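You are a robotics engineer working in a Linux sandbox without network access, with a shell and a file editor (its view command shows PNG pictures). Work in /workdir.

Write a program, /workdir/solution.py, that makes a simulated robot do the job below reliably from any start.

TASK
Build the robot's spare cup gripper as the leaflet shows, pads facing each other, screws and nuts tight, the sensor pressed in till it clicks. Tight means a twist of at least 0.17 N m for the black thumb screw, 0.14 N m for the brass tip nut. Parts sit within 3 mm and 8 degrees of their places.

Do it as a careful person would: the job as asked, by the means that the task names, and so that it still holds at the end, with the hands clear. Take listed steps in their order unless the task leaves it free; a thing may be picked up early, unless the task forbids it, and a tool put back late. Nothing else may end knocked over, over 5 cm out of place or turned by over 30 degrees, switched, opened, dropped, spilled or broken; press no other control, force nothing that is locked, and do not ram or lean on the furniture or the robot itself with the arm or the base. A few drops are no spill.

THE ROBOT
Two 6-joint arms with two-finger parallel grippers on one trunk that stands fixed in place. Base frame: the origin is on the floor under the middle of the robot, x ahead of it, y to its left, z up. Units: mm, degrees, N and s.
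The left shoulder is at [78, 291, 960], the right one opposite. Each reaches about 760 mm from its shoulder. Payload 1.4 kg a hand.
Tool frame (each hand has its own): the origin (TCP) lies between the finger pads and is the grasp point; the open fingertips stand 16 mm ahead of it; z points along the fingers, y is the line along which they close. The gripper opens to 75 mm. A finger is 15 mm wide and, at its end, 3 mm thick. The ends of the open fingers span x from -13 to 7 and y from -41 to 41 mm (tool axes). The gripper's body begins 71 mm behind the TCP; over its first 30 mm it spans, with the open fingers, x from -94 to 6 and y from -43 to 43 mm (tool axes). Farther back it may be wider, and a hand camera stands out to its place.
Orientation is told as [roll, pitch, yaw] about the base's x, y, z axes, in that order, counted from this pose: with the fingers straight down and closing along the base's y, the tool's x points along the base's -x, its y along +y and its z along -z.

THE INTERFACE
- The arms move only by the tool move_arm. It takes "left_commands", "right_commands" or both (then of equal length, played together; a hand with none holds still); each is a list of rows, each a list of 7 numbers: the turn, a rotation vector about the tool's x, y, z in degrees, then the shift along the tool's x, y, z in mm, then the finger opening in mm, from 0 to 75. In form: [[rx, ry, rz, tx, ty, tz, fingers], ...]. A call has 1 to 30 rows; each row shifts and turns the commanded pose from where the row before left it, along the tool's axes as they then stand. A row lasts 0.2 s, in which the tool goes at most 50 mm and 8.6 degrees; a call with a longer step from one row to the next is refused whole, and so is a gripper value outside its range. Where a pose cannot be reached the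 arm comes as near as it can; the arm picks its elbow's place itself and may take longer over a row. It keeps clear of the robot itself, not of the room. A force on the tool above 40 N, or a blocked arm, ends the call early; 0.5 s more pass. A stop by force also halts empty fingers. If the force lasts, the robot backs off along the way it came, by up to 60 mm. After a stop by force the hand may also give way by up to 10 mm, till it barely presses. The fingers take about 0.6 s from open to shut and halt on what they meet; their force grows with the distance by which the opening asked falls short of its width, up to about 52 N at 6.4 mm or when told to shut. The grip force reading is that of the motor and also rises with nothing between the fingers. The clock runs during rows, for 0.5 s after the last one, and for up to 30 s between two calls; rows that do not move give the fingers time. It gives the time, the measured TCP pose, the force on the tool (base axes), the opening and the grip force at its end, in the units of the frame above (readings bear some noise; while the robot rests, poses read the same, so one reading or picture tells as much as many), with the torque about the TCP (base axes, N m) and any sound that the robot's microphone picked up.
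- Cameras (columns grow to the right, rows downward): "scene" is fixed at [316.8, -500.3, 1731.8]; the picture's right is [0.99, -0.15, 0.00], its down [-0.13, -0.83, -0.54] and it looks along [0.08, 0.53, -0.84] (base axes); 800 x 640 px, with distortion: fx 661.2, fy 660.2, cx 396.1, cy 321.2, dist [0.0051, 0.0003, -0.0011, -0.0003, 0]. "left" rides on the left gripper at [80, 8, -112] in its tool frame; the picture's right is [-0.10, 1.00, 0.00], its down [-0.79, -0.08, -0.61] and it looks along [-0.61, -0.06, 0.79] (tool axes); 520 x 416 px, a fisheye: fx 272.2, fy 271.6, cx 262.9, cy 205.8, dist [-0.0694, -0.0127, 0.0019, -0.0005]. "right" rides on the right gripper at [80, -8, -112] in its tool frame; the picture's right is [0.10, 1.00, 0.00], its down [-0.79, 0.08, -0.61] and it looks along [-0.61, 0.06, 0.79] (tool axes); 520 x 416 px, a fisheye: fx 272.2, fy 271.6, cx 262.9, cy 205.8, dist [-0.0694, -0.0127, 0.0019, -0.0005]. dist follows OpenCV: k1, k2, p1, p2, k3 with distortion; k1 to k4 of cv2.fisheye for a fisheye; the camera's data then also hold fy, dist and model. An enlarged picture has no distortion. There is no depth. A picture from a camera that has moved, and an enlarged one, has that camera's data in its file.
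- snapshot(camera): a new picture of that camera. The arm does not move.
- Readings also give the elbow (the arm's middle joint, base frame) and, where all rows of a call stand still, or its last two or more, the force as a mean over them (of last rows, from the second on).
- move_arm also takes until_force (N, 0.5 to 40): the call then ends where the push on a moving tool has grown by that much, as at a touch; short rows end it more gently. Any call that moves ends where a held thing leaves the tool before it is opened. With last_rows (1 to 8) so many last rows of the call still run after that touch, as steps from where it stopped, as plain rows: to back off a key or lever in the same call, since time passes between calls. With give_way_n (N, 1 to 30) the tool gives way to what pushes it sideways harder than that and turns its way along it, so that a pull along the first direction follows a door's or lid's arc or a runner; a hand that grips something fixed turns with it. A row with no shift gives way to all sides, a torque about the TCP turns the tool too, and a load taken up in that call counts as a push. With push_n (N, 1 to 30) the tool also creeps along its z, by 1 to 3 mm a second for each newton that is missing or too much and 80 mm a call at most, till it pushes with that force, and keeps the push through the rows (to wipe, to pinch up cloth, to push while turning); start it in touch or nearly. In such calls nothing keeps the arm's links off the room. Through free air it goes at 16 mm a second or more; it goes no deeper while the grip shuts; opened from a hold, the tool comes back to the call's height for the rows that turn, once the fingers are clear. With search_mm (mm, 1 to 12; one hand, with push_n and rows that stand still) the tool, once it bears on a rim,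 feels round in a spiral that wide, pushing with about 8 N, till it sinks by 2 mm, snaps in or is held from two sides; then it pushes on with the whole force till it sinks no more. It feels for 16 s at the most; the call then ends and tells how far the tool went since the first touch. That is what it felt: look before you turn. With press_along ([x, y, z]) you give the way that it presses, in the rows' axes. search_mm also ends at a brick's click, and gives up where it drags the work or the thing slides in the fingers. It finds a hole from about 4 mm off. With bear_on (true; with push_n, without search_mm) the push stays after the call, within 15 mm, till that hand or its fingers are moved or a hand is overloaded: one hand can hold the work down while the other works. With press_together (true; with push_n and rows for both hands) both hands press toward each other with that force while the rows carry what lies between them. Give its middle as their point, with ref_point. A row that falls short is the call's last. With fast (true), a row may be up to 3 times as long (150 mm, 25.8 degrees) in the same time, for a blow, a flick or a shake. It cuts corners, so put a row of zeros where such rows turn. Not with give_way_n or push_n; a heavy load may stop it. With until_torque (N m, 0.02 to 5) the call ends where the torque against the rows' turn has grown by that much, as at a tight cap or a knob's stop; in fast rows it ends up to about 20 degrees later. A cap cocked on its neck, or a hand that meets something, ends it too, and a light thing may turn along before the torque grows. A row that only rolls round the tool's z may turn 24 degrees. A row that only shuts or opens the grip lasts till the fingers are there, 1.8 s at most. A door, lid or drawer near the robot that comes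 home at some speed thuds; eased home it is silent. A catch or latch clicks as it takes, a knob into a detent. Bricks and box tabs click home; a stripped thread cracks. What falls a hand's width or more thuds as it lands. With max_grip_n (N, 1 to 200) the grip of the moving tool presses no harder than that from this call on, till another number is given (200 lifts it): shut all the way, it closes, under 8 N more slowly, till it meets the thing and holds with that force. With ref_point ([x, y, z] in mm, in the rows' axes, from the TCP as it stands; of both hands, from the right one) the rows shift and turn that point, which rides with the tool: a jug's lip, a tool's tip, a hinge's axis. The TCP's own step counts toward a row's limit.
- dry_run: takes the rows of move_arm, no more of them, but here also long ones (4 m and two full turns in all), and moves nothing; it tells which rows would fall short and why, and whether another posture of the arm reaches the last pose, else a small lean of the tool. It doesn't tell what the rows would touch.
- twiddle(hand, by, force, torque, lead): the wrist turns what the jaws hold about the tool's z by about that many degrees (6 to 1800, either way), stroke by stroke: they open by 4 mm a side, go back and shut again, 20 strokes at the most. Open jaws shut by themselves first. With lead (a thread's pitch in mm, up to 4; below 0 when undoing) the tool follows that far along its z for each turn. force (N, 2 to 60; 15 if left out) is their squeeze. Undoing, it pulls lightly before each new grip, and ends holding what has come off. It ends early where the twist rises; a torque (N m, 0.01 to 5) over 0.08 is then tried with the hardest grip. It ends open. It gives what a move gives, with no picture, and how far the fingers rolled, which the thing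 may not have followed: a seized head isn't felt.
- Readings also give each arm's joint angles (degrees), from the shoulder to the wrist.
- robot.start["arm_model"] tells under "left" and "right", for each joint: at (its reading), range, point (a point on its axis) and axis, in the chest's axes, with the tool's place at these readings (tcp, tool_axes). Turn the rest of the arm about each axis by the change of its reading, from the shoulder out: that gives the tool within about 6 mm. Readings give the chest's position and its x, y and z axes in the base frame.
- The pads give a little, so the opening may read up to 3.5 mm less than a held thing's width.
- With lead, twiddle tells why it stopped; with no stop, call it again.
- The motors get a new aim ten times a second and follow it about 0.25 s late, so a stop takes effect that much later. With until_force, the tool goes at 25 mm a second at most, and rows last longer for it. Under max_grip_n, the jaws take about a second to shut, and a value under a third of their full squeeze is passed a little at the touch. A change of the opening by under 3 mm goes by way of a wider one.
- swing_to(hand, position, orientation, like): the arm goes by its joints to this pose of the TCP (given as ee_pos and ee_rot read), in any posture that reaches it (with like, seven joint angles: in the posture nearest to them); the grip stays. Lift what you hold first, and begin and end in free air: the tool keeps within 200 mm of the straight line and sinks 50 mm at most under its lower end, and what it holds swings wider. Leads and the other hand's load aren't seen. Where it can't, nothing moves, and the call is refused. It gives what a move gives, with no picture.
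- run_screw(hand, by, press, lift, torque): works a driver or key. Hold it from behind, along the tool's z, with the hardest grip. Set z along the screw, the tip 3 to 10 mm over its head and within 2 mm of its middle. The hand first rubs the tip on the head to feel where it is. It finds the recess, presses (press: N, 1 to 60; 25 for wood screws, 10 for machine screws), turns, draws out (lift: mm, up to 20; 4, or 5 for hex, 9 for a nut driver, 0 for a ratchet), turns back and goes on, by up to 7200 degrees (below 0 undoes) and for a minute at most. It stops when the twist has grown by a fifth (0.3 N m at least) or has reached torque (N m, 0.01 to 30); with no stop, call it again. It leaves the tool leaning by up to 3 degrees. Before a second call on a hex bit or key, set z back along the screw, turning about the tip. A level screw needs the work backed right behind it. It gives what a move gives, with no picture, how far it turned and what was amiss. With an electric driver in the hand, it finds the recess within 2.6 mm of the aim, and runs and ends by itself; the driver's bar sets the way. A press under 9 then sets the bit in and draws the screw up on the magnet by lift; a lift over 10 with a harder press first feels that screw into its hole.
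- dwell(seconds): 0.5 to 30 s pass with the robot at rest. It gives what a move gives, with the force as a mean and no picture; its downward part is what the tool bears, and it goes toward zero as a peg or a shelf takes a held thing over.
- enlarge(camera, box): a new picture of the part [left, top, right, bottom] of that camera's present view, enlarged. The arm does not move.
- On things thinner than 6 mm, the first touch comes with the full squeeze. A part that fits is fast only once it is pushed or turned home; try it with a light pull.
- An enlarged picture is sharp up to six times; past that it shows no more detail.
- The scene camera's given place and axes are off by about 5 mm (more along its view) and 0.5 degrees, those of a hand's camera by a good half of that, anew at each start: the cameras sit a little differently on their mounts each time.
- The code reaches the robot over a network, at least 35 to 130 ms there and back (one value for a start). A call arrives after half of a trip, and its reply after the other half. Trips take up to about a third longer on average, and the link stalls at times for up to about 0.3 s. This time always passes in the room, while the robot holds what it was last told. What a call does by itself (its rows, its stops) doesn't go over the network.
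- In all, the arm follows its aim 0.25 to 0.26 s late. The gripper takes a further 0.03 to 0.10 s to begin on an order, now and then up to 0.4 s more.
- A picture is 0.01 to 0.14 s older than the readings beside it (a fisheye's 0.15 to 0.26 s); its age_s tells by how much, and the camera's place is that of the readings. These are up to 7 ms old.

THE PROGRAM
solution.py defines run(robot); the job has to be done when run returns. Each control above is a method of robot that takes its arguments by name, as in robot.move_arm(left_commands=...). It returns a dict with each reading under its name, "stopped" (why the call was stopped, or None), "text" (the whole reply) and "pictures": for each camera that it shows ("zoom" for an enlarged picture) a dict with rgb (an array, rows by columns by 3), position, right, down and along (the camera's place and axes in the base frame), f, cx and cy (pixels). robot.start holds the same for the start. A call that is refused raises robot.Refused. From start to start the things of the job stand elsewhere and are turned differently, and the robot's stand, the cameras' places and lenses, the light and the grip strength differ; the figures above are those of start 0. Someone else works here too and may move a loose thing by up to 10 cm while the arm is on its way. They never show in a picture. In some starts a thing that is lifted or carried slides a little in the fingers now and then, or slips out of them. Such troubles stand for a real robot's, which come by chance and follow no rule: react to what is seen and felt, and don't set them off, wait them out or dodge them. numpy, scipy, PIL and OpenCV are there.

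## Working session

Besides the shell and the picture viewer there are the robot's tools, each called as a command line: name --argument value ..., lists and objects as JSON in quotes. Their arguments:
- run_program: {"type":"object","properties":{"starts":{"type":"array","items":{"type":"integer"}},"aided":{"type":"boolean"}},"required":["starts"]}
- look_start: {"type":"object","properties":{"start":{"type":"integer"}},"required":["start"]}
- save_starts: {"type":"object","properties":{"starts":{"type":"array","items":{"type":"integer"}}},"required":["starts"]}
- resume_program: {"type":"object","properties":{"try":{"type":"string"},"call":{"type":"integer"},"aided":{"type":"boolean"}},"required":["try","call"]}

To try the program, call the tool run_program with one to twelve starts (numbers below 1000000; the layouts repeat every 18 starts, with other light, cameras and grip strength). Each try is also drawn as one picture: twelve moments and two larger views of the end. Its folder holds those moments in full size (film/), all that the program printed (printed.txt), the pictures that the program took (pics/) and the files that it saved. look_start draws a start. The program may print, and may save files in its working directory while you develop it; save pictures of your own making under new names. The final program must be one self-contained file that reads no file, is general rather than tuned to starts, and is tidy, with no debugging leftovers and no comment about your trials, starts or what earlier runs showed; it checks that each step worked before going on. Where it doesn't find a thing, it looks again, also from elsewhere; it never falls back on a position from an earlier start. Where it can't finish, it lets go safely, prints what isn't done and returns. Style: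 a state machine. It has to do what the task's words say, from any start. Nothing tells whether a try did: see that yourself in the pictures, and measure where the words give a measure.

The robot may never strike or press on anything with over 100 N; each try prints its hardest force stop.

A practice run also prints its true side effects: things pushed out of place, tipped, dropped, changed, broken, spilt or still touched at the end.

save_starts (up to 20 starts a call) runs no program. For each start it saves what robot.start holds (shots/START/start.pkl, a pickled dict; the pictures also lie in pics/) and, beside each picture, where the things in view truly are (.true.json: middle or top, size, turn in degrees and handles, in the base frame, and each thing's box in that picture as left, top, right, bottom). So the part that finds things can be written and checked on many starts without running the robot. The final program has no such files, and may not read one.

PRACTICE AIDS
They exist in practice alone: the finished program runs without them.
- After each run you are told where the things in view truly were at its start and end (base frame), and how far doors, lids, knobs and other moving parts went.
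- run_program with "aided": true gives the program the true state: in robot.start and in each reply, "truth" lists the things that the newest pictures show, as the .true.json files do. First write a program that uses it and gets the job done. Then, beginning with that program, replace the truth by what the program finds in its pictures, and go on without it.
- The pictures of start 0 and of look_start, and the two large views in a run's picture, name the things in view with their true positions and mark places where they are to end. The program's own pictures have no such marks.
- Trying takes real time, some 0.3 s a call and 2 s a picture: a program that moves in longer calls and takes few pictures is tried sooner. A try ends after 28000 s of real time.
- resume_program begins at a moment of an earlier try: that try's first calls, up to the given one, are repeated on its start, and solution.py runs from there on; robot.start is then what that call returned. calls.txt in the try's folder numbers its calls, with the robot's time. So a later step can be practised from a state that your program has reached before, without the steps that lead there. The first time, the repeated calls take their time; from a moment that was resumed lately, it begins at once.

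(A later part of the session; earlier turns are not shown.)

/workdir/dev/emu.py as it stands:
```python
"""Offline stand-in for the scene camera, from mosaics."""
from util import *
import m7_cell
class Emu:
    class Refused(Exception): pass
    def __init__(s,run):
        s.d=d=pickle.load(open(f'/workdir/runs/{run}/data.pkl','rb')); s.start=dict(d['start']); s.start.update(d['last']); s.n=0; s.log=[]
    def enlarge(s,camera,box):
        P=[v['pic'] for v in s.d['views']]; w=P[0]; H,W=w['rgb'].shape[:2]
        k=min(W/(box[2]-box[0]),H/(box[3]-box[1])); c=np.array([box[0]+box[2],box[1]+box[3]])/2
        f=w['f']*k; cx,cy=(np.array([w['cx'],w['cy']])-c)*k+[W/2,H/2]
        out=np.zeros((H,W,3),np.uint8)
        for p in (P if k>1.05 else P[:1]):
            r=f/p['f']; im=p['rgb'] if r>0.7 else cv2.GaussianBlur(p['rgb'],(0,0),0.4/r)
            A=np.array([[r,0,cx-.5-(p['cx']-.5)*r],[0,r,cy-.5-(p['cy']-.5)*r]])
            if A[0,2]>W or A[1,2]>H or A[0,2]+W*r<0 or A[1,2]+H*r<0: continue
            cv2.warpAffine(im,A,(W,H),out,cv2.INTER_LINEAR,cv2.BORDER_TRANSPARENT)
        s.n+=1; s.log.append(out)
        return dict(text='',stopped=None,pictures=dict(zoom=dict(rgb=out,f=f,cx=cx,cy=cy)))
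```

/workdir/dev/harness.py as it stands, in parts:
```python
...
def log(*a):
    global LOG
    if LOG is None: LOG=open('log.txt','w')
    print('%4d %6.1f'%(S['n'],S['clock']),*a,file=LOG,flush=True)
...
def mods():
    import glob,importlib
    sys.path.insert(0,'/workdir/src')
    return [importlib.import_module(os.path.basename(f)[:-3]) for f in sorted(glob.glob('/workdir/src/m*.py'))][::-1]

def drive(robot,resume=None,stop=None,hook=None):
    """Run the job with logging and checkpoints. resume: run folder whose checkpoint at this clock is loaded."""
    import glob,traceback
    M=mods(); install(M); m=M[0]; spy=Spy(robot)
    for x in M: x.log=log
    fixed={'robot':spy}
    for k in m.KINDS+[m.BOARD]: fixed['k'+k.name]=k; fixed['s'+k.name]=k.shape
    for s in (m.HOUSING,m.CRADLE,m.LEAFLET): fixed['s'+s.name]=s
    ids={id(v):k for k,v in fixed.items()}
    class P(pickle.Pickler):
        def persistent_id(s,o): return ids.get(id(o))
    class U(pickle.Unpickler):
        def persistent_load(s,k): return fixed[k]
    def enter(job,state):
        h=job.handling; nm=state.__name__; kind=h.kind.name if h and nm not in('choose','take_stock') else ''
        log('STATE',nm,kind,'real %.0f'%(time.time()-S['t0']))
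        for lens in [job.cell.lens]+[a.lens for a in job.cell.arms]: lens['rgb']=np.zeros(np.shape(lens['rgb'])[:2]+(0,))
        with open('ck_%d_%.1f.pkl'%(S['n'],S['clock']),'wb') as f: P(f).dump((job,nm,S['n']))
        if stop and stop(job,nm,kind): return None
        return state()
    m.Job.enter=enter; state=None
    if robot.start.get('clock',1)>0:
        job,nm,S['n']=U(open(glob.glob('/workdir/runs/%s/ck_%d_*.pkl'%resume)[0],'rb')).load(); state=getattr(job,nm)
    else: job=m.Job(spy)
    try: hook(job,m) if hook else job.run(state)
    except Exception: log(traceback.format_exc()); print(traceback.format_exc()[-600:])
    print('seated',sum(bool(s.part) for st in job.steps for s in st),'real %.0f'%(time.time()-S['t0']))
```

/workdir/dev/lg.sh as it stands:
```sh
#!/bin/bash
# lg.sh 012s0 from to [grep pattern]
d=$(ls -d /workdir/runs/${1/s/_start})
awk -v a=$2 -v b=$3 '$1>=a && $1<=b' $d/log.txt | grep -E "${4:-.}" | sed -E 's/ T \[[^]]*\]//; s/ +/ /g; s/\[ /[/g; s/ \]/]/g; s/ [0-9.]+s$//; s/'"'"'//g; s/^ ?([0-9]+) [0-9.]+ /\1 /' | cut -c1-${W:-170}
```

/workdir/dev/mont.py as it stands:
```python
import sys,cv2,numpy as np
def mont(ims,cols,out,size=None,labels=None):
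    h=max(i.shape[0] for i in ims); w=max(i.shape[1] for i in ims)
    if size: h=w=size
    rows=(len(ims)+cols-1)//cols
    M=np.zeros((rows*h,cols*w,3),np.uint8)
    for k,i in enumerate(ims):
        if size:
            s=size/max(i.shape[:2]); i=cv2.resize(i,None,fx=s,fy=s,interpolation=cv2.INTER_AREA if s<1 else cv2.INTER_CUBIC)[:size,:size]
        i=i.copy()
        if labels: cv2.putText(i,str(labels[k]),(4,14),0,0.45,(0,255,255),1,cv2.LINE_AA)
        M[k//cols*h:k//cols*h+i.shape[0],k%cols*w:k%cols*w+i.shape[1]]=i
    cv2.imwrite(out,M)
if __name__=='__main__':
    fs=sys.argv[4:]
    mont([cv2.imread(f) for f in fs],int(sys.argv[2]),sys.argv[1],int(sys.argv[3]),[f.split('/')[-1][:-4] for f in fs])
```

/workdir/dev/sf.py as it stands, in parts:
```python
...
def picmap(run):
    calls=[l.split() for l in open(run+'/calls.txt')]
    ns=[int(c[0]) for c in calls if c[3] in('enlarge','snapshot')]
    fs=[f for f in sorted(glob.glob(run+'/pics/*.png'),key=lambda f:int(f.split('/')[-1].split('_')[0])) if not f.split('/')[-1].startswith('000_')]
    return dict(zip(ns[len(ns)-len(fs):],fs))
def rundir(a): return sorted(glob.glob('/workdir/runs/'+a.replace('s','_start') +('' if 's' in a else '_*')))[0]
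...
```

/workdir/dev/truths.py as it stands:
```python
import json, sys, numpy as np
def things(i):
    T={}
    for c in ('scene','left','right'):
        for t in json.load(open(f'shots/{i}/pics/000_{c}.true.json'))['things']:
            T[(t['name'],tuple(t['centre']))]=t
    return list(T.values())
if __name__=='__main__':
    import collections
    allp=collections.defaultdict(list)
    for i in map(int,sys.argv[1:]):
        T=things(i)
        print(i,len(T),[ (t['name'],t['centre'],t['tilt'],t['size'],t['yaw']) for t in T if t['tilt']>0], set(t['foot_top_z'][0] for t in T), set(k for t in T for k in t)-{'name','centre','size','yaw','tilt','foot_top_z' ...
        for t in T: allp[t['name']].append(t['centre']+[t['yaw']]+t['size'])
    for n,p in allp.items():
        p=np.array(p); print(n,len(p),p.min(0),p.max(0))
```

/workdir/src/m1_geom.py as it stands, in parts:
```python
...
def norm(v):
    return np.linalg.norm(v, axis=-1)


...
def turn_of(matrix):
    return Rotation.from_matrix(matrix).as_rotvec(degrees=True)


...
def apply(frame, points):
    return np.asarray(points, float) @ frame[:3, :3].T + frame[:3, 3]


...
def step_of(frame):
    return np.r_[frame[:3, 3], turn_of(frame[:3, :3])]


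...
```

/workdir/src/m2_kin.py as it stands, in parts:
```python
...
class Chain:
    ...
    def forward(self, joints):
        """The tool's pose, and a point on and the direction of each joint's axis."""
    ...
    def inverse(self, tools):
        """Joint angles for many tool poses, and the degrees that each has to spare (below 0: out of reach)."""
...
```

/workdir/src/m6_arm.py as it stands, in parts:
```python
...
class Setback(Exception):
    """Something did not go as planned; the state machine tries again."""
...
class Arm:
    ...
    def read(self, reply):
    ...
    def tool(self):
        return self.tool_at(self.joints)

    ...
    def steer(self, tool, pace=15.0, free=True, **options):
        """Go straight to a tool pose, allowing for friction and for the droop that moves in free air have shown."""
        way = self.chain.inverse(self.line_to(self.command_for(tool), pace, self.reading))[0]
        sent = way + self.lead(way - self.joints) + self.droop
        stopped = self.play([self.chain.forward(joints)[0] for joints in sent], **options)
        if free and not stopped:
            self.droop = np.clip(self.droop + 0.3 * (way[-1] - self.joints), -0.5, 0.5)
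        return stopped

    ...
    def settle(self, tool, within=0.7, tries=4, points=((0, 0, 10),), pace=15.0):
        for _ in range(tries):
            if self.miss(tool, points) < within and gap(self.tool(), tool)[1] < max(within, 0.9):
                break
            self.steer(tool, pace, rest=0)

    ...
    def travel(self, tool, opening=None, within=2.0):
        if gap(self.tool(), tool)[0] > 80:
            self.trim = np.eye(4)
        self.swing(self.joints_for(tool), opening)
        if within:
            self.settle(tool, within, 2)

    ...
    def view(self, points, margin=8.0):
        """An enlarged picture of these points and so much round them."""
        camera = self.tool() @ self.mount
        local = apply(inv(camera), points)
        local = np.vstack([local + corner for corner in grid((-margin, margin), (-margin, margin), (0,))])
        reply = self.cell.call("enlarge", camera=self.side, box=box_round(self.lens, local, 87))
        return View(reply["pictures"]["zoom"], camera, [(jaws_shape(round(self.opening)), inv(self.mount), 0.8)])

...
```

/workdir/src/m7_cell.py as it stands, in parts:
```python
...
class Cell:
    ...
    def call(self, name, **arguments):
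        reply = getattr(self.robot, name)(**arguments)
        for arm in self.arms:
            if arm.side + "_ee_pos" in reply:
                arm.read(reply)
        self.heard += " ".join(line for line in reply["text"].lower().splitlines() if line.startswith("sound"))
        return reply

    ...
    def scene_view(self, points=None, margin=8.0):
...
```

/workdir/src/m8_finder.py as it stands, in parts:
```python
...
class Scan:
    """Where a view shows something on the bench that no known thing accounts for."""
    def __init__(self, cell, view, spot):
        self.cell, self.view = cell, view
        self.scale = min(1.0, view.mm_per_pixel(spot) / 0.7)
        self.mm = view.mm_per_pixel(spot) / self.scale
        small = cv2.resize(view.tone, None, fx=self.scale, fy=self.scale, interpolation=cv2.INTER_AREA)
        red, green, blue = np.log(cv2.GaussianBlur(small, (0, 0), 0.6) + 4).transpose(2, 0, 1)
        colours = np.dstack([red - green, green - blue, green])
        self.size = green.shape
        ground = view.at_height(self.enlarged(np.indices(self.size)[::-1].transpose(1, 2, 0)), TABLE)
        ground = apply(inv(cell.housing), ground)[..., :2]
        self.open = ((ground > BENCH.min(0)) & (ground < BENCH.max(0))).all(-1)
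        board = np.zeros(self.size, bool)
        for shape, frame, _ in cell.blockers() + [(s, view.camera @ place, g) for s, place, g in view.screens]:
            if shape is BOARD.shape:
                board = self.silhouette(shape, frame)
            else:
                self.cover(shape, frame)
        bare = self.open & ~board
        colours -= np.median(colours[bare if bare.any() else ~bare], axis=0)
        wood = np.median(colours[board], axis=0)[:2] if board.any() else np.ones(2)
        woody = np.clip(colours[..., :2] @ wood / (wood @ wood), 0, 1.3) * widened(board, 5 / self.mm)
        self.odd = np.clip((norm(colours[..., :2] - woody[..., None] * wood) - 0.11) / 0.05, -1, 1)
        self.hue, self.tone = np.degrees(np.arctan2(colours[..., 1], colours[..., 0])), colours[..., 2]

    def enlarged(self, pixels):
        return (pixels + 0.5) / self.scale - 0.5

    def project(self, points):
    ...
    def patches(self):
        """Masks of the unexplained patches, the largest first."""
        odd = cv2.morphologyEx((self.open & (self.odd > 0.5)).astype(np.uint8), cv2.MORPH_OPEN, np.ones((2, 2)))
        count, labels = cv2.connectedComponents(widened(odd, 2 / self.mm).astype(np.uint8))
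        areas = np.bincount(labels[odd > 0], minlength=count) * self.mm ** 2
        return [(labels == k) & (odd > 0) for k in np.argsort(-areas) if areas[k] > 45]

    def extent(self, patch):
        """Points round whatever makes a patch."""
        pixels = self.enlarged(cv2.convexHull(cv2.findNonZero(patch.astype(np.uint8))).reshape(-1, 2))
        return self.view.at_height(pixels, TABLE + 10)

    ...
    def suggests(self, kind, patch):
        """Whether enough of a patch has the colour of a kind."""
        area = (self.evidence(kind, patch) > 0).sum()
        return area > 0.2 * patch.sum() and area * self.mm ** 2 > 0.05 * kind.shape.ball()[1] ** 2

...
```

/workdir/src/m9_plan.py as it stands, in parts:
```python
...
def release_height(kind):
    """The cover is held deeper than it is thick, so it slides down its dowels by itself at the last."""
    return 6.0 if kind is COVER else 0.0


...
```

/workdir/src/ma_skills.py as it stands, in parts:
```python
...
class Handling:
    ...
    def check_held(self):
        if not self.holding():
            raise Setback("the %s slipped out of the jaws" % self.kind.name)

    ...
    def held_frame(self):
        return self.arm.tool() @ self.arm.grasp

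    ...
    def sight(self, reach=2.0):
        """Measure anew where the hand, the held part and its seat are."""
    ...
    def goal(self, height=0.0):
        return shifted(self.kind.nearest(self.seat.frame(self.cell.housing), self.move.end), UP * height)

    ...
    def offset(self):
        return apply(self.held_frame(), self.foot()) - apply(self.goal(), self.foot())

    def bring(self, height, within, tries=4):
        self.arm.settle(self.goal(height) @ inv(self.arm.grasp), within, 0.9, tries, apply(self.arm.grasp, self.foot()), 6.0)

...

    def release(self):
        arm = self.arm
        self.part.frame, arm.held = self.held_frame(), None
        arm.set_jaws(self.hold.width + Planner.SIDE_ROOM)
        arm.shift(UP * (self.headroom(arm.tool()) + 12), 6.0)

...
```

```bash
cd /workdir; grep -E "steer" runs/014_start0/log.txt | head -64 | sed -E 's/ F .*//; s/ +/ /g; s/.* r ([0-9]+) steer</\1 /' | paste - - - -
```

```text
1 settle [ 431. -401.5 809.8]	1 settle [ 429.3 -400.2 809.8]	1 settle [ 430.7 -400. 810. ]	1 settle [ 429.6 -399.9 810.2]
1 settle [ 430.2 -399.7 810.2]	1 settle [ 431.3 -400.2 810.8]	1 exp [ 429.7 -400.1 806.3]	1 settle [ 429.2 -398.9 809.1]
1 settle [ 428.3 -399.9 810. ]	1 settle [ 431.1 -399.9 810.3]	1 settle [ 429.4 -399.6 809. ]	1 settle [ 429.5 -399.8 809.7]
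1 settle [ 430.9 -400.6 810.8]	3 exp [ 431. -399.7 806.3]	1 settle [ 428.9 -399.3 809. ]	1 settle [ 429.4 -399.2 809.7]
1 settle [ 430.1 -400. 809.8]	4 exp [ 429.8 -399.9 806.2]	1 settle [ 428.9 -400.2 809.5]	1 settle [ 430.9 -400.2 809.8]
1 settle [ 428.8 -399.3 810.2]	1 settle [ 430.2 -400. 810. ]	14 exp [ 432. -400.2 807. ]	1 settle [ 429.3 -399.6 809.4]
1 settle [ 431. -400.5 811.1]	1 settle [ 430.6 -400.7 810.1]	1 settle [ 429.2 -399.4 809.5]	1 settle [ 428.6 -400.2 809.3]
1 settle [ 431.6 -400.4 810.8]	2 exp [ 431.6 -400.6 806.2]	1 settle [ 429.6 -399.9 809.5]	1 settle [ 428.4 -399.3 809.1]
1 settle [ 428.7 -400.2 810. ]	1 settle [ 430.1 -399.4 810.2]	1 settle [ 429.7 -400.2 809.2]	1 settle [ 430.2 -399.3 810. ]
3 exp [ 431.6 -400.2 806.7]	1 settle [ 430.4 -400.7 811. ]	1 settle [ 430.3 -400. 810.7]	1 settle [ 430.7 -400.5 810.6]
1 settle [ 430.7 -400.5 810.6]	1 settle [ 430.6 -400.5 810.6]	1 settle [ 429.9 -398.9 808.6]	3 exp [ 430.5 -399.9 805.8]
1 settle [ 429.9 -399.3 810. ]	1 settle [ 428.4 -399.1 809.4]	1 settle [ 430.3 -399.3 810.1]	1 settle [ 431.3 -399.7 810.9]
1 settle [ 430. -400.4 810.2]	15 exp [ 430.4 -400.8 805.3]	1 settle [ 429.4 -400.1 809.1]	1 settle [ 429.3 -400.1 809.1]
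1 settle [ 429.9 -399.6 809.1]	1 settle [ 428.4 -400.1 809.6]	1 settle [ 428.9 -400.6 809.6]	1 settle [ 429.3 -400.1 809.7]
1 exp [ 431.2 -400.7 806.8]	1 settle [ 429.1 -400.7 809.5]	1 settle [ 429.2 -399.3 809.8]	1 settle [ 432.5 -400.8 811.5]
1 settle [ 429.4 -400.2 809.7]	1 settle [ 430.2 -400.1 810.7]	3 exp [ 431.5 -400.7 807.3]	1 settle [ 429. -400.1 809.5]
```

```bash
cd /workdir; cat > dev/d_fr3.py <<'E'
from util import *
import m7_cell
R={}
for run in ('013_start0','013_start18'):
    D=pickle.load(open(f'runs/{run}/fr.pkl','rb'))
    for x in (470,330,480):
        d=[e for e in D if e['x']==x]; ch=d[0]['chain']
        c=np.array([e['c'] for e in d]); q=np.array([e['q'] for e in d]); R[run[9:],x]=c,q,ch
        print(run,x,'tiny dq sd',np.diff(q[82:],axis=0).std(0).round(3), 'frac still',(np.abs(np.diff(q[82:],axis=0)).max(1)<1e-9).mean())
for x in (470,330,480):
    (c,q,ch),(_,q2,_)=R['0',x],R['18',x]
    d=(q-q2)[:80]/1.41; print(x,'joint sd',d.std(0),'auto',[np.corrcoef(d[1:,j],d[:-1,j])[0,1].round(2) for j in range(6)]); print(np.corrcoef(d.T)[1:4,1:4])
    e=np.array([step_of(inv(ch.forward(a)[0])@ch.forward(b)[0]) for a,b in zip(q[:80],q2[:80])])/1.41; print('tool sd',e.std(0))
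c,q,ch=R['0',470]
for a,b in list(zip(c,q))[79:100]: print(ch.forward(a)[0][:3,3],ch.forward(b)[0][:3,3],a-b)
E
OMP_NUM_THREADS=1 python dev/d_fr3.py
```

```text
013_start0 470 tiny dq sd [0.03 0.04 0.07 0.05 0.01 0.04] frac still 0.25925925925925924
013_start0 330 tiny dq sd [0.02 0.03 0.06 0.02 0.   0.02] frac still 0.37037037037037035
013_start0 480 tiny dq sd [0.03 0.04 0.06 0.05 0.01 0.02] frac still 0.14814814814814814
013_start18 470 tiny dq sd [0.02 0.01 0.03 0.02 0.01 0.02] frac still 0.5555555555555556
013_start18 330 tiny dq sd [0.03 0.03 0.03 0.03 0.   0.02] frac still 0.37037037037037035
013_start18 480 tiny dq sd [0.06 0.03 0.05 0.05 0.01 0.02] frac still 0.2222222222222222
470 joint sd [0.08 0.13 0.21 0.18 0.14 0.11] auto [np.float64(0.55), np.float64(0.41), np.float64(0.36), np.float64(0.35), np.float64(0.47), np.float64(0.49)]
[[ 1.   -0.78  0.65]
 [-0.78  1.   -0.76]
 [ 0.65 -0.76  1.  ]]
tool sd [0.78 0.53 0.53 0.12 0.16 0.09]
330 joint sd [0.09 0.13 0.15 0.15 0.1  0.11] auto [np.float64(0.3), np.float64(0.22), np.float64(0.23), np.float64(0.6), np.float64(0.17), np.float64(0.47)]
[[ 1.   -0.63  0.2 ]
 [-0.63  1.   -0.75]
 [ 0.2  -0.75  1.  ]]
tool sd [0.48 0.41 0.55 0.1  0.11 0.1 ]
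480 joint sd [0.08 0.11 0.18 0.15 0.1  0.12] auto [np.float64(0.18), np.float64(0.51), np.float64(0.26), np.float64(0.47), np.float64(0.33), np.float64(0.58)]
[[ 1.   -0.7   0.36]
 [-0.7   1.   -0.57]
 [ 0.36 -0.57  1.  ]]
tool sd [0.89 0.51 0.48 0.08 0.15 0.12]
[471.59 189.31 897.86] [469.49 190.57 897.9 ] [-0.19  0.38 -0.5  -0.04 -0.71  0.11]
[469.49 190.57 897.9 ] [469.09 190.87 897.3 ] [ 0.03 -0.02 -0.1   0.01  0.01  0.03]
[469.47 190.46 897.7 ] [468.99 190.87 897.3 ] [ 0.04  0.04 -0.14  0.03 -0.   -0.  ]
[469.35 190.55 897.61] [468.89 190.87 897.3 ] [ 0.02  0.05 -0.14  0.04 -0.02 -0.  ]
[469.39 190.49 897.62] [468.89 190.57 897.4 ] [-0.01  0.02 -0.07 -0.04 -0.    0.07]
[469.24 190.64 897.44] [468.89 190.37 897.3 ] [-0.07  0.02 -0.05 -0.01 -0.05  0.03]
[469.17 190.52 897.39] [468.79 190.37 897.3 ] [-0.05  0.04 -0.08  0.01 -0.03  0.01]
[469.26 190.63 897.42] [468.79 190.77 897.2 ] [ 0.   -0.03  0.01 -0.12  0.01  0.05]
[469.34 190.35 897.33] [468.69 190.77 897.1 ] [ 0.04  0.03 -0.07 -0.09  0.02  0.03]
[469.37 190.57 897.29] [468.69 190.77 897.1 ] [ 0.02  0.02 -0.06 -0.1   0.05  0.03]
[469.24 190.56 897.02] [468.59 190.87 897.2 ] [ 0.03  0.09 -0.07 -0.1   0.02 -0.02]
[469.33 190.38 897.2 ] [468.49 190.37 897.2 ] [-0.03  0.07 -0.09 -0.1   0.   -0.02]
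[469.2  190.52 897.03] [468.49 190.37 897.2 ] [-0.03  0.08 -0.07 -0.09  0.02 -0.05]
[469.11 190.6  896.92] [468.29 190.67 897.1 ] [-0.    0.14 -0.16 -0.04  0.01 -0.12]
[469.21 190.53 896.98] [468.39 191.07 897.  ] [ 0.06  0.14 -0.2  -0.01  0.03 -0.11]
[469.29 190.35 897.12] [468.39 191.07 897.  ] [ 0.08  0.13 -0.21 -0.02  0.03 -0.08]
[469.12 190.49 896.91] [468.39 191.07 897.  ] [ 0.08  0.14 -0.19 -0.01  0.05 -0.09]
[469.05 190.32 896.83] [468.39 190.97 897.  ] [ 0.08  0.14 -0.16 -0.03  0.03 -0.07]
[469.14 190.43 896.88] [468.39 190.47 897.  ] [ 0.01  0.1  -0.11 -0.06  0.07 -0.06]
[469.2  190.38 896.85] [468.39 190.47 897.  ] [ 0.01  0.11 -0.11 -0.08  0.05 -0.06]
[469.43 190.5  896.92] [468.39 190.47 897.  ] [-0.01  0.12 -0.14 -0.09  0.05 -0.08]
```

```bash
cd /workdir; cat > dev/d_sim.py <<'E'
from util import *
import m7_cell
D=pickle.load(open('runs/013_start0/fr.pkl','rb')); ch=D[0]['chain']; q0=D[0]['q']
T,P,A=ch.forward(q0); J=np.c_[np.radians(np.cross(A,T[:3,3]-P)),A].T; Ji=np.linalg.inv(J)
foot=apply(T,(0,0,20)); Jf=np.c_[np.radians(np.cross(A,foot-P)),A].T
rng=np.random.default_rng(0); FR=np.array([0.06,0.26,0.12,0.58,0.52,0.57]); N=4000
def mv(q,c,Dt,b):
    a=c+b+(rng.normal(0,1,(N,6))*[.45,.45,.45,.1,.1,.1])@Ji.T
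    return np.clip(q,a-Dt,a+Dt)
for name,W in (('plain',None),('wrist',[.12,.12,.12,.4,.4,.4])):
  for g,s,w in [(1,1,.02),(1,1,.15),(1,.8,.15),(1,1,.3),(1,.8,.3),(1,1,.5),(1,.6,.15),(.7,.9,.1),(.5,.9,.1),(1,.8,.05)]:
    Dt=FR*rng.uniform(.85,1.15,(N,6)); b=rng.normal(0,.06,(N,6))*[.3,1,1,1.5,1.5,1]; q=(rng.normal(0,1,(N,6))*[1,1,1,.3,.3,.3])@Ji.T; done=np.zeros(N,bool); out=[]
    for k in range(5):
        if W is None: d=-q
        else:
            M=Jf/np.array([.15,.15,.7,.6,.6,.3])[:,None]; G=np.linalg.solve(M.T@M+np.diag(np.array(W)**-2.),M.T@M); d=-q@G.T
        qn=mv(q,q+g*d+s*FR*np.tanh(d/(w*FR/.5)),Dt,b); q=np.where(done[:,None],q,qn)
        e=norm((q@Jf.T)[:,:3]*(1,1,.4)); done|=e<.5; out.append(done.mean())
    print(name,g,s,w,np.round(out,2),'rms',np.sqrt((e**2).mean()).round(2))
E
OMP_NUM_THREADS=1 python dev/d_sim.py
```

```text
plain 1 1 0.02 [0.21 0.4  0.54 0.65 0.73] rms 0.65
plain 1 1 0.15 [0.21 0.35 0.46 0.55 0.63] rms 0.82
plain 1 0.8 0.15 [0.16 0.27 0.37 0.46 0.54] rms 0.87
plain 1 1 0.3 [0.15 0.25 0.34 0.42 0.49] rms 0.98
plain 1 0.8 0.3 [0.12 0.2  0.27 0.34 0.41] rms 1.05
plain 1 1 0.5 [0.11 0.19 0.26 0.33 0.38] rms 1.09
plain 1 0.6 0.15 [0.1  0.18 0.26 0.33 0.4 ] rms 1.04
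plain 0.7 0.9 0.1 [0.17 0.31 0.41 0.5  0.57] rms 0.84
plain 0.5 0.9 0.1 [0.12 0.23 0.31 0.39 0.45] rms 1.01
plain 1 0.8 0.05 [0.18 0.33 0.45 0.55 0.64] rms 0.76
wrist 1 1 0.02 [0.24 0.47 0.63 0.74 0.82] rms 0.56
wrist 1 1 0.15 [0.25 0.41 0.55 0.64 0.72] rms 0.63
wrist 1 0.8 0.15 [0.17 0.31 0.41 0.5  0.58] rms 0.76
wrist 1 1 0.3 [0.15 0.25 0.34 0.42 0.48] rms 0.86
wrist 1 0.8 0.3 [0.12 0.2  0.27 0.34 0.4 ] rms 1.0
wrist 1 1 0.5 [0.1  0.16 0.22 0.27 0.33] rms 1.07
wrist 1 0.6 0.15 [0.12 0.21 0.28 0.35 0.41] rms 0.96
wrist 0.7 0.9 0.1 [0.2  0.34 0.47 0.57 0.65] rms 0.69
wrist 0.5 0.9 0.1 [0.15 0.29 0.4  0.49 0.57] rms 0.81
wrist 1 0.8 0.05 [0.24 0.44 0.58 0.69 0.77] rms 0.6
```

```bash
cd /workdir; python - <<'E'
s=open('src/ma_skills.py').read()
old=s[s.index('    def bring(self'):s.index('    def release(self')]
new='''    def tool_for(self, height):
        return self.goal(height) @ inv(self.arm.grasp)

    def bring(self, height, within):
        corners = self.kind.shape.corners()
        leading = corners[np.abs(corners[:, 2] - self.foot()[2]) < 1]
        self.arm.settle(self.tool_for(height), within, 4, apply(self.arm.grasp, leading), 4.0)

    def sink(self, height, pace=1.5):
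        self.arm.steer(self.tool_for(height), pace, free=False, until_force=16)
        self.check_held()

    def enter(self, entry):
        """Get past one opening or pin: hover over it, dip, and look whether the part went in."""
        self.bring(entry + 3, 1.0)
        for attempt in range(14):
            for _ in range(3):
                self.sight()
                log('align', self.offset(), turn_of((self.held_frame() @ inv(self.goal()))[:3, :3]))
                close = norm(self.offset()[:2]) < 1.2
                self.bring(entry + 1.8, 0.7)
                if close:
                    break
            self.sink(entry - 4)
            self.sight()
            log('DIP', attempt, entry, self.offset(), turn_of((self.held_frame() @ inv(self.goal()))[:3, :3]), self.arm.force)
            if self.offset()[2] < entry - 2:
                return
            self.arm.steer(self.tool_for(entry + 2), free=False, rest=0)
        raise Setback("the %s does not go in" % self.kind.name)

    def insert(self):
        arm, bottom = self.arm, release_height(self.kind)
        arm.travel(self.tool_for(self.seat.entries[0] + 14))
        self.sight(5.0)
        for entry in self.seat.entries:
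            self.enter(entry)
        self.sink(bottom - (0 if bottom else 1.5) if self.seat.fastened else self.seat.entries[-1] - 7, 3.0)
        log('SUNK', self.offset(), arm.force)

'''
s=s.replace(old,new)
open('src/ma_skills.py','w').write(s)
s=open('src/m6_arm.py').read()
s=s.replace('self.droop + 0.3 *','self.droop + 0.2 *')
open('src/m6_arm.py','w').write(s)
s=open('dev/harness.py').read()
s=s.replace('''    m.Job.enter=enter; state=None
''','''    m.Job.enter=enter; state=None
    QF=open('q.txt','w'); call=m.Cell.call; sw=m.Cell.sight_work
    def call2(cell,name,**k):
        r=call(cell,name,**k)
        for a in cell.arms:
            if a.side+'_commands' in k: print('m',S['n'],a.side,*a.chain.inverse(a.reading)[0][0].round(3),*a.chain.inverse(a.aim)[0][0].round(3),*a.force,*a.torque,file=QF,flush=True)
        return r
    def sw2(cell,arm,views,*a):
        ok=sw(cell,arm,views,*a)
        if ok: print('s',S['n'],arm.side,*arm.chain.inverse(arm.reading)[0][0].round(3),*arm.chain.inverse(arm.tool())[0][0].round(3),*(arm.tool()-arm.reading)[:3,3].round(2),file=QF,flush=True)
        return ok
    m.Cell.call=call2; m.Cell.sight_work=sw2
''')
open('dev/harness.py','w').write(s)
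E
cat > solution.py <<'E'
import sys; sys.path.insert(0,'/workdir/dev')
from harness import *
def run(robot): drive(robot,stop=lambda job,nm,kind: nm=='fasten')
E
W=200 dev/lg.sh 012s0 0 40 | head -40
```

```text
0 STATE locate real 0
1 l 12 swing<park [194. 431.5 991.3] F [0.8 0.6 0.7] op 75.1 0.0 
2 r 9 swing<park [191.5 -432.7 992.6] F [1.3 -0.5 1.5] op 75.1 0.1 
4 fit housing find_housing<locate [(s, 4)] score 0.87 n 799 d [0.47 1.13 -2.68 0.42 0.07 0.67]
4 fit housing find_housing<locate [(s, 4)] score 0.87 n 799 d [0.01 0.03 -0.04 0. 0. 0.]
5 l 4 swing<park [213.7 407.2 991.3] F [1.1 1.5 1.3] op 75.1 0.1 
6 r 4 swing<park [212.3 -407.4 992.] F [0.4 -0.2 0.4] op 75.1 0.0 
7 fit leaflet find_leaflet<locate [(s, 7)] score 0.98 n 126 d [24.33 336.16 0.43 0.02 -0.11 0.86]
7 STATE take_stock real 9
10 fit cover fit_resting<identify [(s, 10)] score 0.76 n 392 d [1.71 1.24 -0.17 -0.06 -0.22 1.23]
10 fit cover fit_resting<identify [(s, 10)] score 0.72 n 314 d [1.69 1.44 -0.16 -0.04 -0.2 1.22]
20 fit pinion fit_resting<identify [(s, 20)] score 0.09 n 43 d [6.24 -5.26 -0.01 -0. -0. 0.95]
20 fit pinion fit_resting<identify [(s, 20)] score 0.24 n 21 d [2.79 8.52 0.01 -0. -0.01 -8.8]
20 fit tip nut fit_resting<identify [(s, 20)] score 0.11 n 47 d [1.21 3.08 -0. -0. -0.01 0.45]
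20 fit tip nut fit_resting<identify [(s, 20)] score 0.13 n 56 d [3.04 3.42 -0.01 -0.01 -0.01 -0.58]
20 fit tip nut fit_resting<identify [(s, 20)] score 0.22 n 47 d [5.88 3.52 0. -0. 0.01 -10.53]
20 fit tip nut fit_resting<identify [(s, 20)] score 0.16 n 51 d [1.14 3.89 -0.01 -0.01 0. 0.31]
20 fit pinion fit_resting<identify [(s, 20)] score 0.09 n 43 d [-0.82 1.27 -0.01 -0. -0. -1.86]
20 fit pinion fit_resting<identify [(s, 20)] score 0.22 n 22 d [0.08 1.2 -0.01 0. -0. 0.91]
20 fit tip nut fit_resting<identify [(s, 20)] score 0.13 n 47 d [-0.07 1.27 -0.01 -0. -0.02 0.11]
20 fit tip nut fit_resting<identify [(s, 20)] score 0.14 n 56 d [-0.02 1.45 -0. -0.01 -0.01 0.02]
20 fit tip nut fit_resting<identify [(s, 20)] score 0.16 n 51 d [0.19 4.38 0. 0.01 -0. -2.88]
20 fit tip nut fit_resting<identify [(s, 20)] score 0.16 n 50 d [0.13 1.23 -0.01 -0. -0. -3.13]
20 fit pinion fit_resting<identify [(s, 20)] score 0.05 n 42 d [-4.42 5.33 0. 0. -0. -0.36]
20 fit pinion fit_resting<identify [(s, 20)] score 0.07 n 24 d [-4.23 1.48 -0. 0. 0. 0.79]
20 fit tip nut fit_resting<identify [(s, 20)] score 0.03 n 47 d [-4.38 4.38 0. -0. 0. 0.02]
20 fit tip nut fit_resting<identify [(s, 20)] score 0.05 n 55 d [-4.72 3.49 -0.01 0. 0. -0.1]
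20 fit tip nut fit_resting<identify [(s, 20)] score 0.05 n 51 d [-5.51 5.32 0. -0.01 0.01 -0.74]
20 fit tip nut fit_resting<identify [(s, 20)] score 0.06 n 51 d [-4.62 3.09 -0. -0.01 -0. -3.89]
20 fit pinion fit_resting<identify [(s, 20)] score 0.08 n 43 d [4.87 6.06 0. 0. 0. -4.76]
20 fit pinion fit_resting<identify [(s, 20)] score 0.17 n 23 d [-5.4 1. -0.01 0.01 -0. -3.56]
20 fit tip nut fit_resting<identify [(s, 20)] score 0.10 n 47 d [-4.59 -6.56 -0.01 -0. -0. 0.38]
20 fit tip nut fit_resting<identify [(s, 20)] score 0.09 n 56 d [-3.04 1.02 0. -0. -0. -0.23]
20 fit tip nut fit_resting<identify [(s, 20)] score 0.11 n 51 d [-1.38 3.92 0.01 -0. 0. 0.98]
20 fit tip nut fit_resting<identify [(s, 20)] score 0.11 n 50 d [-6.36 0.87 0. 0. -0. -0.77]
20 fit pinion fit_resting<identify [(s, 20)] score 0.09 n 43 d [-2.06 2.79 0. -0. 0. -2.79]
20 fit pinion fit_resting<identify [(s, 20)] score 0.10 n 32 d [-2.31 3.64 -0. -0.01 0.02 -2.62]
20 fit tip nut fit_resting<identify [(s, 20)] score 0.13 n 47 d [-2.74 4.58 -0. 0.01 -0.02 0.62]
20 fit tip nut fit_resting<identify [(s, 20)] score 0.11 n 55 d [-2.91 4.12 -0.01 -0. -0.03 0.67]
20 fit tip nut fit_resting<identify [(s, 20)] score 0.12 n 51 d [-2.02 6.01 0. -0.02 0. 3.77]
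```

```bash
cd /workdir; cat > dev/d_b.py <<'E'
from util import *
from sf import picmap
for run,n in (('012_start0',8),('012_start104',8)):
    pm=picmap('runs/'+run); n=sorted(pm)[3]; im=cv2.imread(pm[n])[...,::-1].astype(np.float32)
    r,g,b=np.log(cv2.GaussianBlur(im,(0,0),1)+4).transpose(2,0,1); C=np.dstack([r-g,g-b,g]); cv2.imwrite('view/%s.png'%run,im[...,::-1])
    np.save('/tmp/%s.npy'%run,C)
mont([cv2.imread('view/012_start0.png'),cv2.imread('view/012_start104.png')],2,'view/m.png',None,['a','b'])
E
python dev/d_b.py
```

```text
[ WARN:0@0.257] global loadsave.cpp:1063 imwrite_ Unsupported depth image for selected encoder is fallbacked to CV_8U.
```

View /workdir/view/m.png

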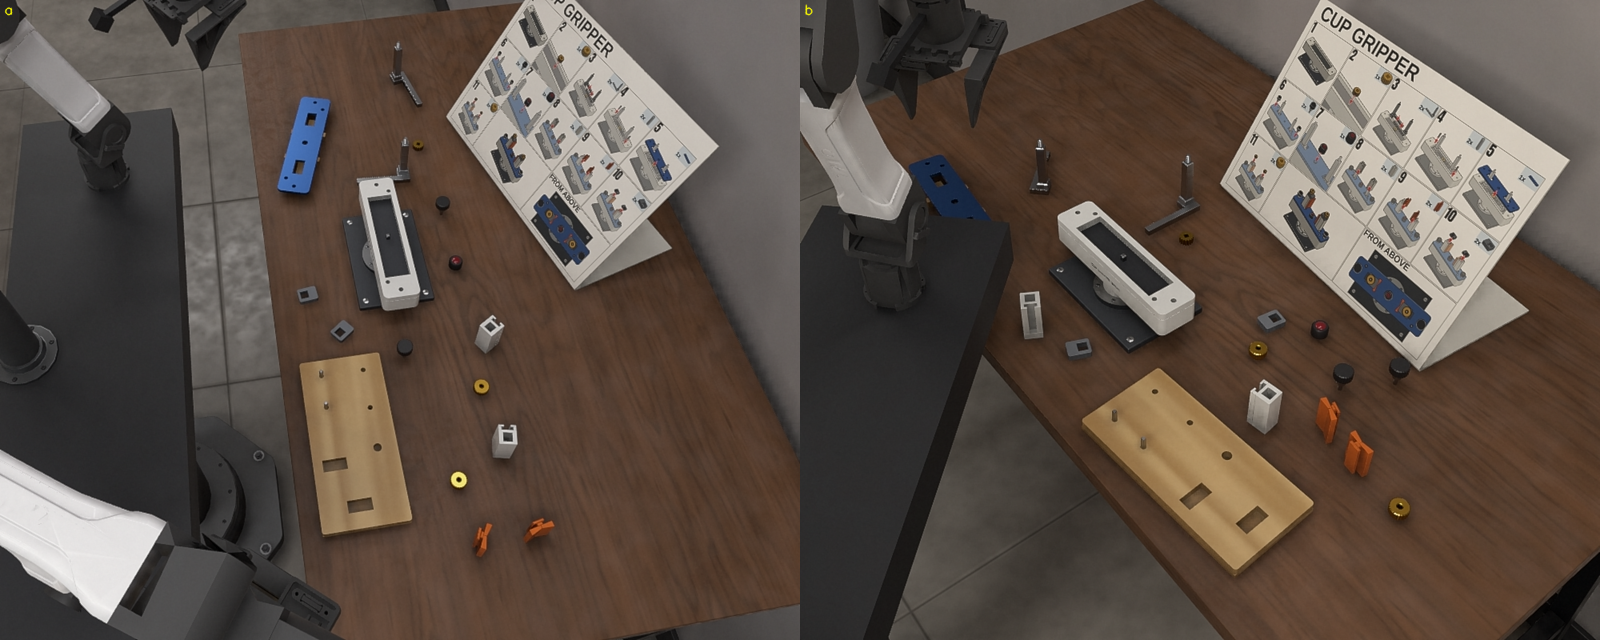

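```bash
cd /workdir; cat > dev/off.py <<'E'
"""Load a checkpoint offline; replay recorded pictures."""
from util import *
import glob,json,harness
from sf import picmap,rundir,fits
M=harness.mods(); m=M[0]
class Rep:
    class Refused(Exception): pass
    def __init__(s,run): s.pm=picmap(run); s.n=0
    def pic(s,n):
        f=s.pm[n]; j=json.load(open(f[:-4]+'.json')); j['rgb']=cv2.imread(f)[...,::-1].copy(); return j
    def enlarge(s,camera,box):
        s.n=min(k for k in s.pm if k>s.n); return dict(text='',stopped=None,pictures=dict(zoom=s.pic(s.n)))
def load(a,n):
    run=rundir(a); R=Rep(run); fixed={'robot':R}
    for k in m.KINDS+[m.BOARD]: fixed['k'+k.name]=k; fixed['s'+k.name]=k.shape
    for s in (m.HOUSING,m.CRADLE,m.LEAFLET): fixed['s'+s.name]=s
    class U(pickle.Unpickler):
        def persistent_load(s,k): return fixed[k]
    fs=sorted(glob.glob(run+'/ck_*.pkl'),key=lambda f:int(f.split('ck_')[1].split('_')[0]))
    f=[f for f in fs if int(f.split('ck_')[1].split('_')[0])<=n][-1]
    job,nm,R.n=U(open(f,'rb')).load(); return job,nm,R
E
cat > dev/d_b.py <<'E'
from off import *
job,nm,R=load('012s0',7); cell=job.cell
area=cell.area(-560,560); wide=m.Scan(cell,cell.scene_view(area),area.mean(0)); p=wide.patches()[0]; ext=wide.extent(p)
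close=m.Scan(cell,cell.scene_view(ext),ext.mean(0))
print([ (q.sum(),close.suggests(m.BOARD,q)) for q in close.patches()[:4]])
g=lambda a: cv2.cvtColor(np.clip(a*127+128,0,255).astype(np.uint8),cv2.COLOR_GRAY2BGR)
mont([g(wide.odd*wide.open),close.view.rgb[...,::-1].copy(),g(close.odd*close.open)],3,'view/m.png',500,'abc')
E
python dev/d_b.py
```

```text
[(np.int64(1761), np.False_), (np.int64(1487), np.False_), (np.int64(989), np.False_), (np.int64(785), np.False_)]
```

View /workdir/view/m.png

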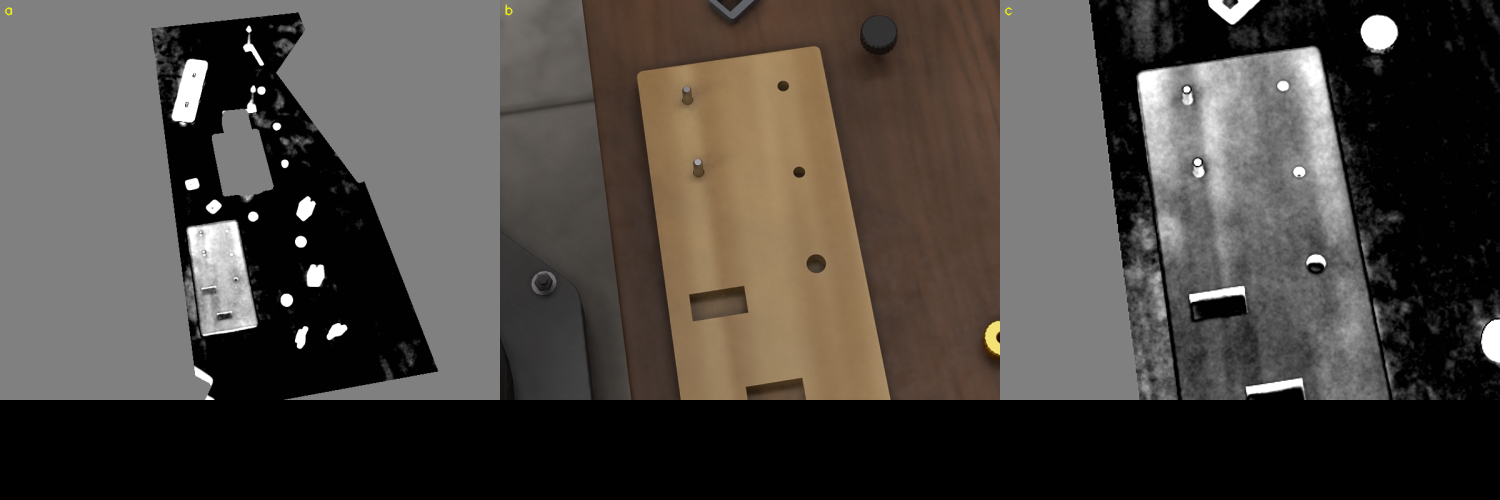

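```bash
cd /workdir; python - <<'E'
s=open('src/m8_finder.py').read()
s=s.replace('''        bare = self.open & ~board
        colours -= np.median(colours[bare if bare.any() else ~bare], axis=0)
''','''        bare = colours[self.open & ~board] if (self.open & ~board).any() else colours[0]
        colours -= np.median(bare[bare[:, 2] < np.percentile(bare[:, 2], 25) + 0.4], axis=0)
''')
s=s.replace('''colours[..., 0])), colours[..., 2]

''','''colours[..., 0])), colours[..., 2]
        if "board" not in cell.fixtures:
            self.odd = np.maximum(self.odd, np.clip((self.tone - 0.45) / 0.1, -1, 1))

''')
open('src/m8_finder.py','w').write(s)
E
python dev/d_b.py; OMP_NUM_THREADS=1 python dev/t_find.py 92 93 94 96 99 104 105 107
```

```text
[(np.int64(50490), np.True_), (np.int64(736), np.False_), (np.int64(501), np.False_), (np.int64(442), np.False_)]
92 leaf True board True pics 39 13.1s
    ['MISS cover', 'low rack 0.59', 'low screw 0.54', 'low nut 0.45', 'low screw 0.55'] extra [('cover', 179, np.float64(0.74)), ('tip nut', 0, np.float64(0.59))]
93 leaf True board True pics 33 13.9s
    ['low rack 0.54', 'MISS rack', 'MISS plate', 'low screw 0.62', 'low nut 0.58', 'low screw 0.61'] extra [('tip nut', 0, np.float64(0.55)), ('jaw rack', 0, np.float64(0.78))]
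94 leaf True board True pics 35 11.0s
    ['low rack 0.63', 'low rack 0.63', 'low nut 0.53'] extra [('tip nut', 0, np.float64(0.45))]
96 leaf True board True pics 33 9.6s
    ['low rack 0.60', 'low rack 0.56', 'low screw 0.58', 'MISS nut', 'low screw 0.60'] extra [('tip nut', 0, np.float64(0.52))]
99 leaf True board True pics 37 13.3s
    ['low rack 0.54', 'low rack 0.58', 'low screw 0.49', 'low nut 0.51', 'low screw 0.57'] extra [('tip nut', 0, np.float64(0.53))]
104 leaf True board True pics 38 15.4s
    ['low pinion 0.62', 'low rack 0.57', 'low rack 0.59', 'low screw 0.54', 'low nut 0.52', 'low screw 0.58'] extra [('tip nut', 0, np.float64(0.55))]
105 leaf True board True pics 37 12.9s
    ['low rack 0.55', 'low sensor 0.59', 'low screw 0.64', 'low nut 0.50'] extra [('tip nut', 0, np.float64(0.5))]
107 leaf True board True pics 30 11.4s
    ['low rack 0.64', 'low rack 0.64', 'low screw 0.57', 'low nut 0.51'] extra [('tip nut', 0, np.float64(0.5))]
```

run_program --starts '[0,104]'

```text
start 0: the program ran to its end; ended at 482 s after 494 calls; force stops 1, the hardest at 42 N; side effects: gripper dowel0 is still touched; picture: runs/015_start0/film.png
truly, at the start (base frame, mm): brass pinion middle [582.0, 383.0, 745.0], turned 159.0 degrees; blue cover middle [380.0, 412.0, 755.0], turned -108.0 degrees; jaw rack middle [506.0, 322.0, 786.0], turned -5.0 degrees; steel dowel middle [345.0, -47.0, 759.0], turned -90.0 degrees; white finger middle [602.0, -27.0, 768.0], turned -149.0 degrees; orange pad middle [590.0, -313.0, 762.0], turned 102.0 degrees; grey tip plate middle [343.0, 100.0, 744.0], turned -174.0 degrees; jaw rack middle [589.0, 526.0, 786.0], turned 101.0 degrees; steel dowel middle [344.0, -97.0, 759.0], turned -90.0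 degrees; white finger middle [579.0, -192.0, 768.0], turned -102.0 degrees; orange pad middle [515.0, -313.0, 762.0], turned 151.0 degrees; grey tip plate middle [387.0, 27.0, 744.0], turned -143.0 degrees; cup sensor middle [587.0, 118.0, 750.0], turned -161.0 degrees; black thumb screw middle [589.0, 227.0, 758.0], turned 81.0 degrees; brass tip nut middle [573.0, -100.0, 747.0], turned -66.0 degrees; black thumb screw middle [472.0, -29.0, 758.0], turned 167.0 degrees
truly, at the end (base frame, mm): brass pinion middle [480.0, 150.0, 805.0], turned 90.0 degrees; blue cover middle [380.0, 412.0, 755.0], turned -108.0 degrees; jaw rack middle [475.0, 126.0, 846.0], turned -89.0 degrees; white finger middle [602.0, -27.0, 768.0], turned -149.0 degrees; orange pad middle [590.0, -313.0, 762.0], turned 102.0 degrees; grey tip plate middle [343.0, 100.0, 744.0], turned -174.0 degrees; jaw rack middle [448.0, 153.0, 815.0], turned 83.0 degrees; steel dowel middle [345.0, -98.0, 759.0], turned -90.0 degrees; white finger middle [579.0, -192.0, 768.0], turned -102.0 degrees; orange pad middle [515.0, -313.0, 762.0], turned 151.0 degrees; grey tip plate middle [387.0, 27.0, 744.0], turned -143.0 degrees; cup sensor middle [587.0, 118.0, 750.0], turned -161.0 degrees; black thumb screw middle [589.0, 227.0, 758.0], turned 81.0 degrees; brass tip nut middle [573.0, -100.0, 747.0], turned -66.0 degrees; black thumb screw middle [472.0, -29.0, 758.0], turned 167.0 degrees; brass tip nut middle [507.0, -230.0, 747.0], turned 119.0 degrees
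Setback: the dowel does not go in
seated 3 real 611

start 104: the program ran to its end; ended at 319 s after 462 calls; force stops 0; side effects: gripper dowel1 is still touched; picture: runs/015_start104/film.png
truly, at the start (base frame, mm): brass pinion middle [375.0, 558.0, 745.0], turned 25.0 degrees; blue cover middle [40.0, 576.0, 755.0], turned -51.0 degrees; jaw rack middle [152.0, 675.0, 786.0], turned -91.0 degrees; steel dowel middle [326.0, 227.0, 759.0], turned -41.0 degrees; white finger middle [200.0, 363.0, 768.0], turned 106.0 degrees; orange pad middle [569.0, 255.0, 762.0], turned 23.0 degrees; grey tip plate middle [499.0, 416.0, 744.0], turned 36.0 degrees; jaw rack middle [345.0, 603.0, 786.0], turned 45.0 degrees; steel dowel middle [364.0, 194.0, 759.0], turned -41.0 degrees; white finger middle [495.0, 259.0, 768.0], turned -36.0 degrees; orange pad middle [598.0, 210.0, 762.0], turned -143.0 degrees; grey tip plate middle [263.0, 336.0, 744.0], turned 22.0 degrees; cup sensor middle [559.0, 404.0, 750.0], turned 53.0 degrees; black thumb screw middle [585.0, 320.0, 758.0], turned -54.0 degrees; brass tip nut middle [484.0, 361.0, 747.0], turned -48.0 degrees; black thumb screw middle [651.0, 338.0, 758.0], turned 101.0 degrees
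truly, at the end (base frame, mm): brass pinion middle [304.0, 445.0, 805.0], turned 45.0 degrees; blue cover middle [40.0, 576.0, 755.0], turned -51.0 degrees; jaw rack middle [316.0, 426.0, 846.0], turned -44.0 degrees; steel dowel middle [326.0, 227.0, 759.0], turned -41.0 degrees; white finger middle [200.0, 363.0, 768.0], turned 106.0 degrees; orange pad middle [569.0, 255.0, 762.0], turned 23.0 degrees; grey tip plate middle [499.0, 416.0, 744.0], turned 36.0 degrees; jaw rack middle [281.0, 444.0, 843.0], turned 135.0 degrees; steel dowel middle [254.0, 516.0, 822.0], turned 41.0 degrees; white finger middle [495.0, 259.0, 768.0], turned -36.0 degrees; orange pad middle [598.0, 210.0, 762.0], turned -143.0 degrees; grey tip plate middle [263.0, 336.0, 744.0], turned 22.0 degrees; cup sensor middle [559.0, 404.0, 750.0], turned 53.0 degrees; black thumb screw middle [585.0, 320.0, 758.0], turned -54.0 degrees; brass tip nut middle [484.0, 361.0, 747.0], turned -48.0 degrees; black thumb screw middle [651.0, 338.0, 758.0], turned 101.0 degrees
Setback: the dowel does not go in
seated 3 real 465
```

```bash
cd /workdir; W=150 dev/lg.sh 015s104 0 500 "PLAN|DIP|SEATED|SUNK|SETB|astray" | head -50
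```

```text
44 PLAN pinion left cost 0.9 lean 8.537736562175269e-07 True
71 astray [1.32 0.42 1.08 -0.35 0.29 -0.01]
85 DIP 0 9 [-0.25 1.45 4.02] [0.64 -0.4 0.11] [-0.7 0.4 1.4]
86 SUNK [0.07 1. -1.17] [-1.2 1.2 3.]
90 SEATED pinion 0.58 [0.28 -0.09 -0.19 0.18 0.25 -0.18]
90 PLAN jaw rack left cost 0.1 lean 8.537736562175269e-07 True
100 astray [0.17 -0.12 0.54 -0.89 0.34 0.14]
114 DIP 0 10 [0.72 0.55 9.25] [0.24 -0.35 -0.04] [1.5 0.3 6.6]
124 DIP 1 10 [0.81 0.84 6.55] [0.28 -0.19 0.45] [0. 0.2 0.1]
125 SUNK [0.23 0.23 -0.2] [-1.5 0. 5.]
129 SEATED jaw rack 0.58 [0.29 -0.54 -0.02 0.12 0.28 -0.07]
129 PLAN jaw rack left cost 0.1 lean 8.537736562175269e-07 True
138 astray [0.18 0.47 -0.78 -0.85 0.57 -0.05]
150 DIP 0 10 [-0.52 -0.58 7.81] [-0.59 -0.77 0.1] [0.9 3.1 9.2]
151 SUNK [-1.88 -0.68 4.91] [-3.6 4.1 22.]
155 SEATED jaw rack 0.48 [1.09 0.97 -3.02 -0.53 -0.43 -0.47]
155 PLAN dowel left cost 0.5 lean 1.2074182791366184e-06 True
161 astray [0.09 -0.26 -0.31 0.16 -0.09 -0.04]
175 DIP 0 10 [-2.51 -4.24 13.84] [-27.05 15.85 -0.06] [-1.3 -1.1 1.8]
197 DIP 1 10 [-5.74 -9.08 12.74] [-17.38 10.54 0.33] [0.8 0.3 -0.3]
219 DIP 2 10 [-4.53 -5.27 11.35] [-17.83 11.57 -0.2] [-0.4 0.1 0.3]
241 DIP 3 10 [-2.99 -4.59 10.82] [-16.9 11.18 -0.42] [0.5 0.3 0.]
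263 DIP 4 10 [-2.46 -4.22 10.66] [-16.82 11.03 -0.48] [0.2 0.2 -0.3]
285 DIP 5 10 [-1.37 -2.46 9.8] [-17.58 11.14 -0.24] [0. 0.2 -1.]
307 DIP 6 10 [-4.53 -7.47 12.83] [-38.45 23.52 -0.69] [-0.4 -0.2 -1.3]
329 DIP 7 10 [-4.52 -7.09 14.47] [-24.62 16.57 -0.76] [-0.1 1.2 -0.1]
351 DIP 8 10 [-4.51 -7.03 14.55] [-24.25 16.45 -0.72] [0.7 -0.4 -0.2]
373 DIP 9 10 [-4.4 -7.08 14.63] [-24.28 15.99 -0.44] [-0.3 -0.2 0.7]
395 DIP 10 10 [-4.19 -6.98 14.6] [-24.51 15.96 -0.38] [-0.5 -0.1 -0.1]
417 DIP 11 10 [-5. -8.1 14.71] [-41.58 25.87 -0.71] [-0.2 0. 0.6]
439 DIP 12 10 [-3.61 -6.21 13.89] [-40.62 24.72 -0.43] [0.8 0.3 -0.2]
461 DIP 13 10 [-3.55 -5.86 13.99] [-40.98 24.89 -0.23] [0.5 -1.1 -0.2]
462 SETBACK the dowel does not go in
```

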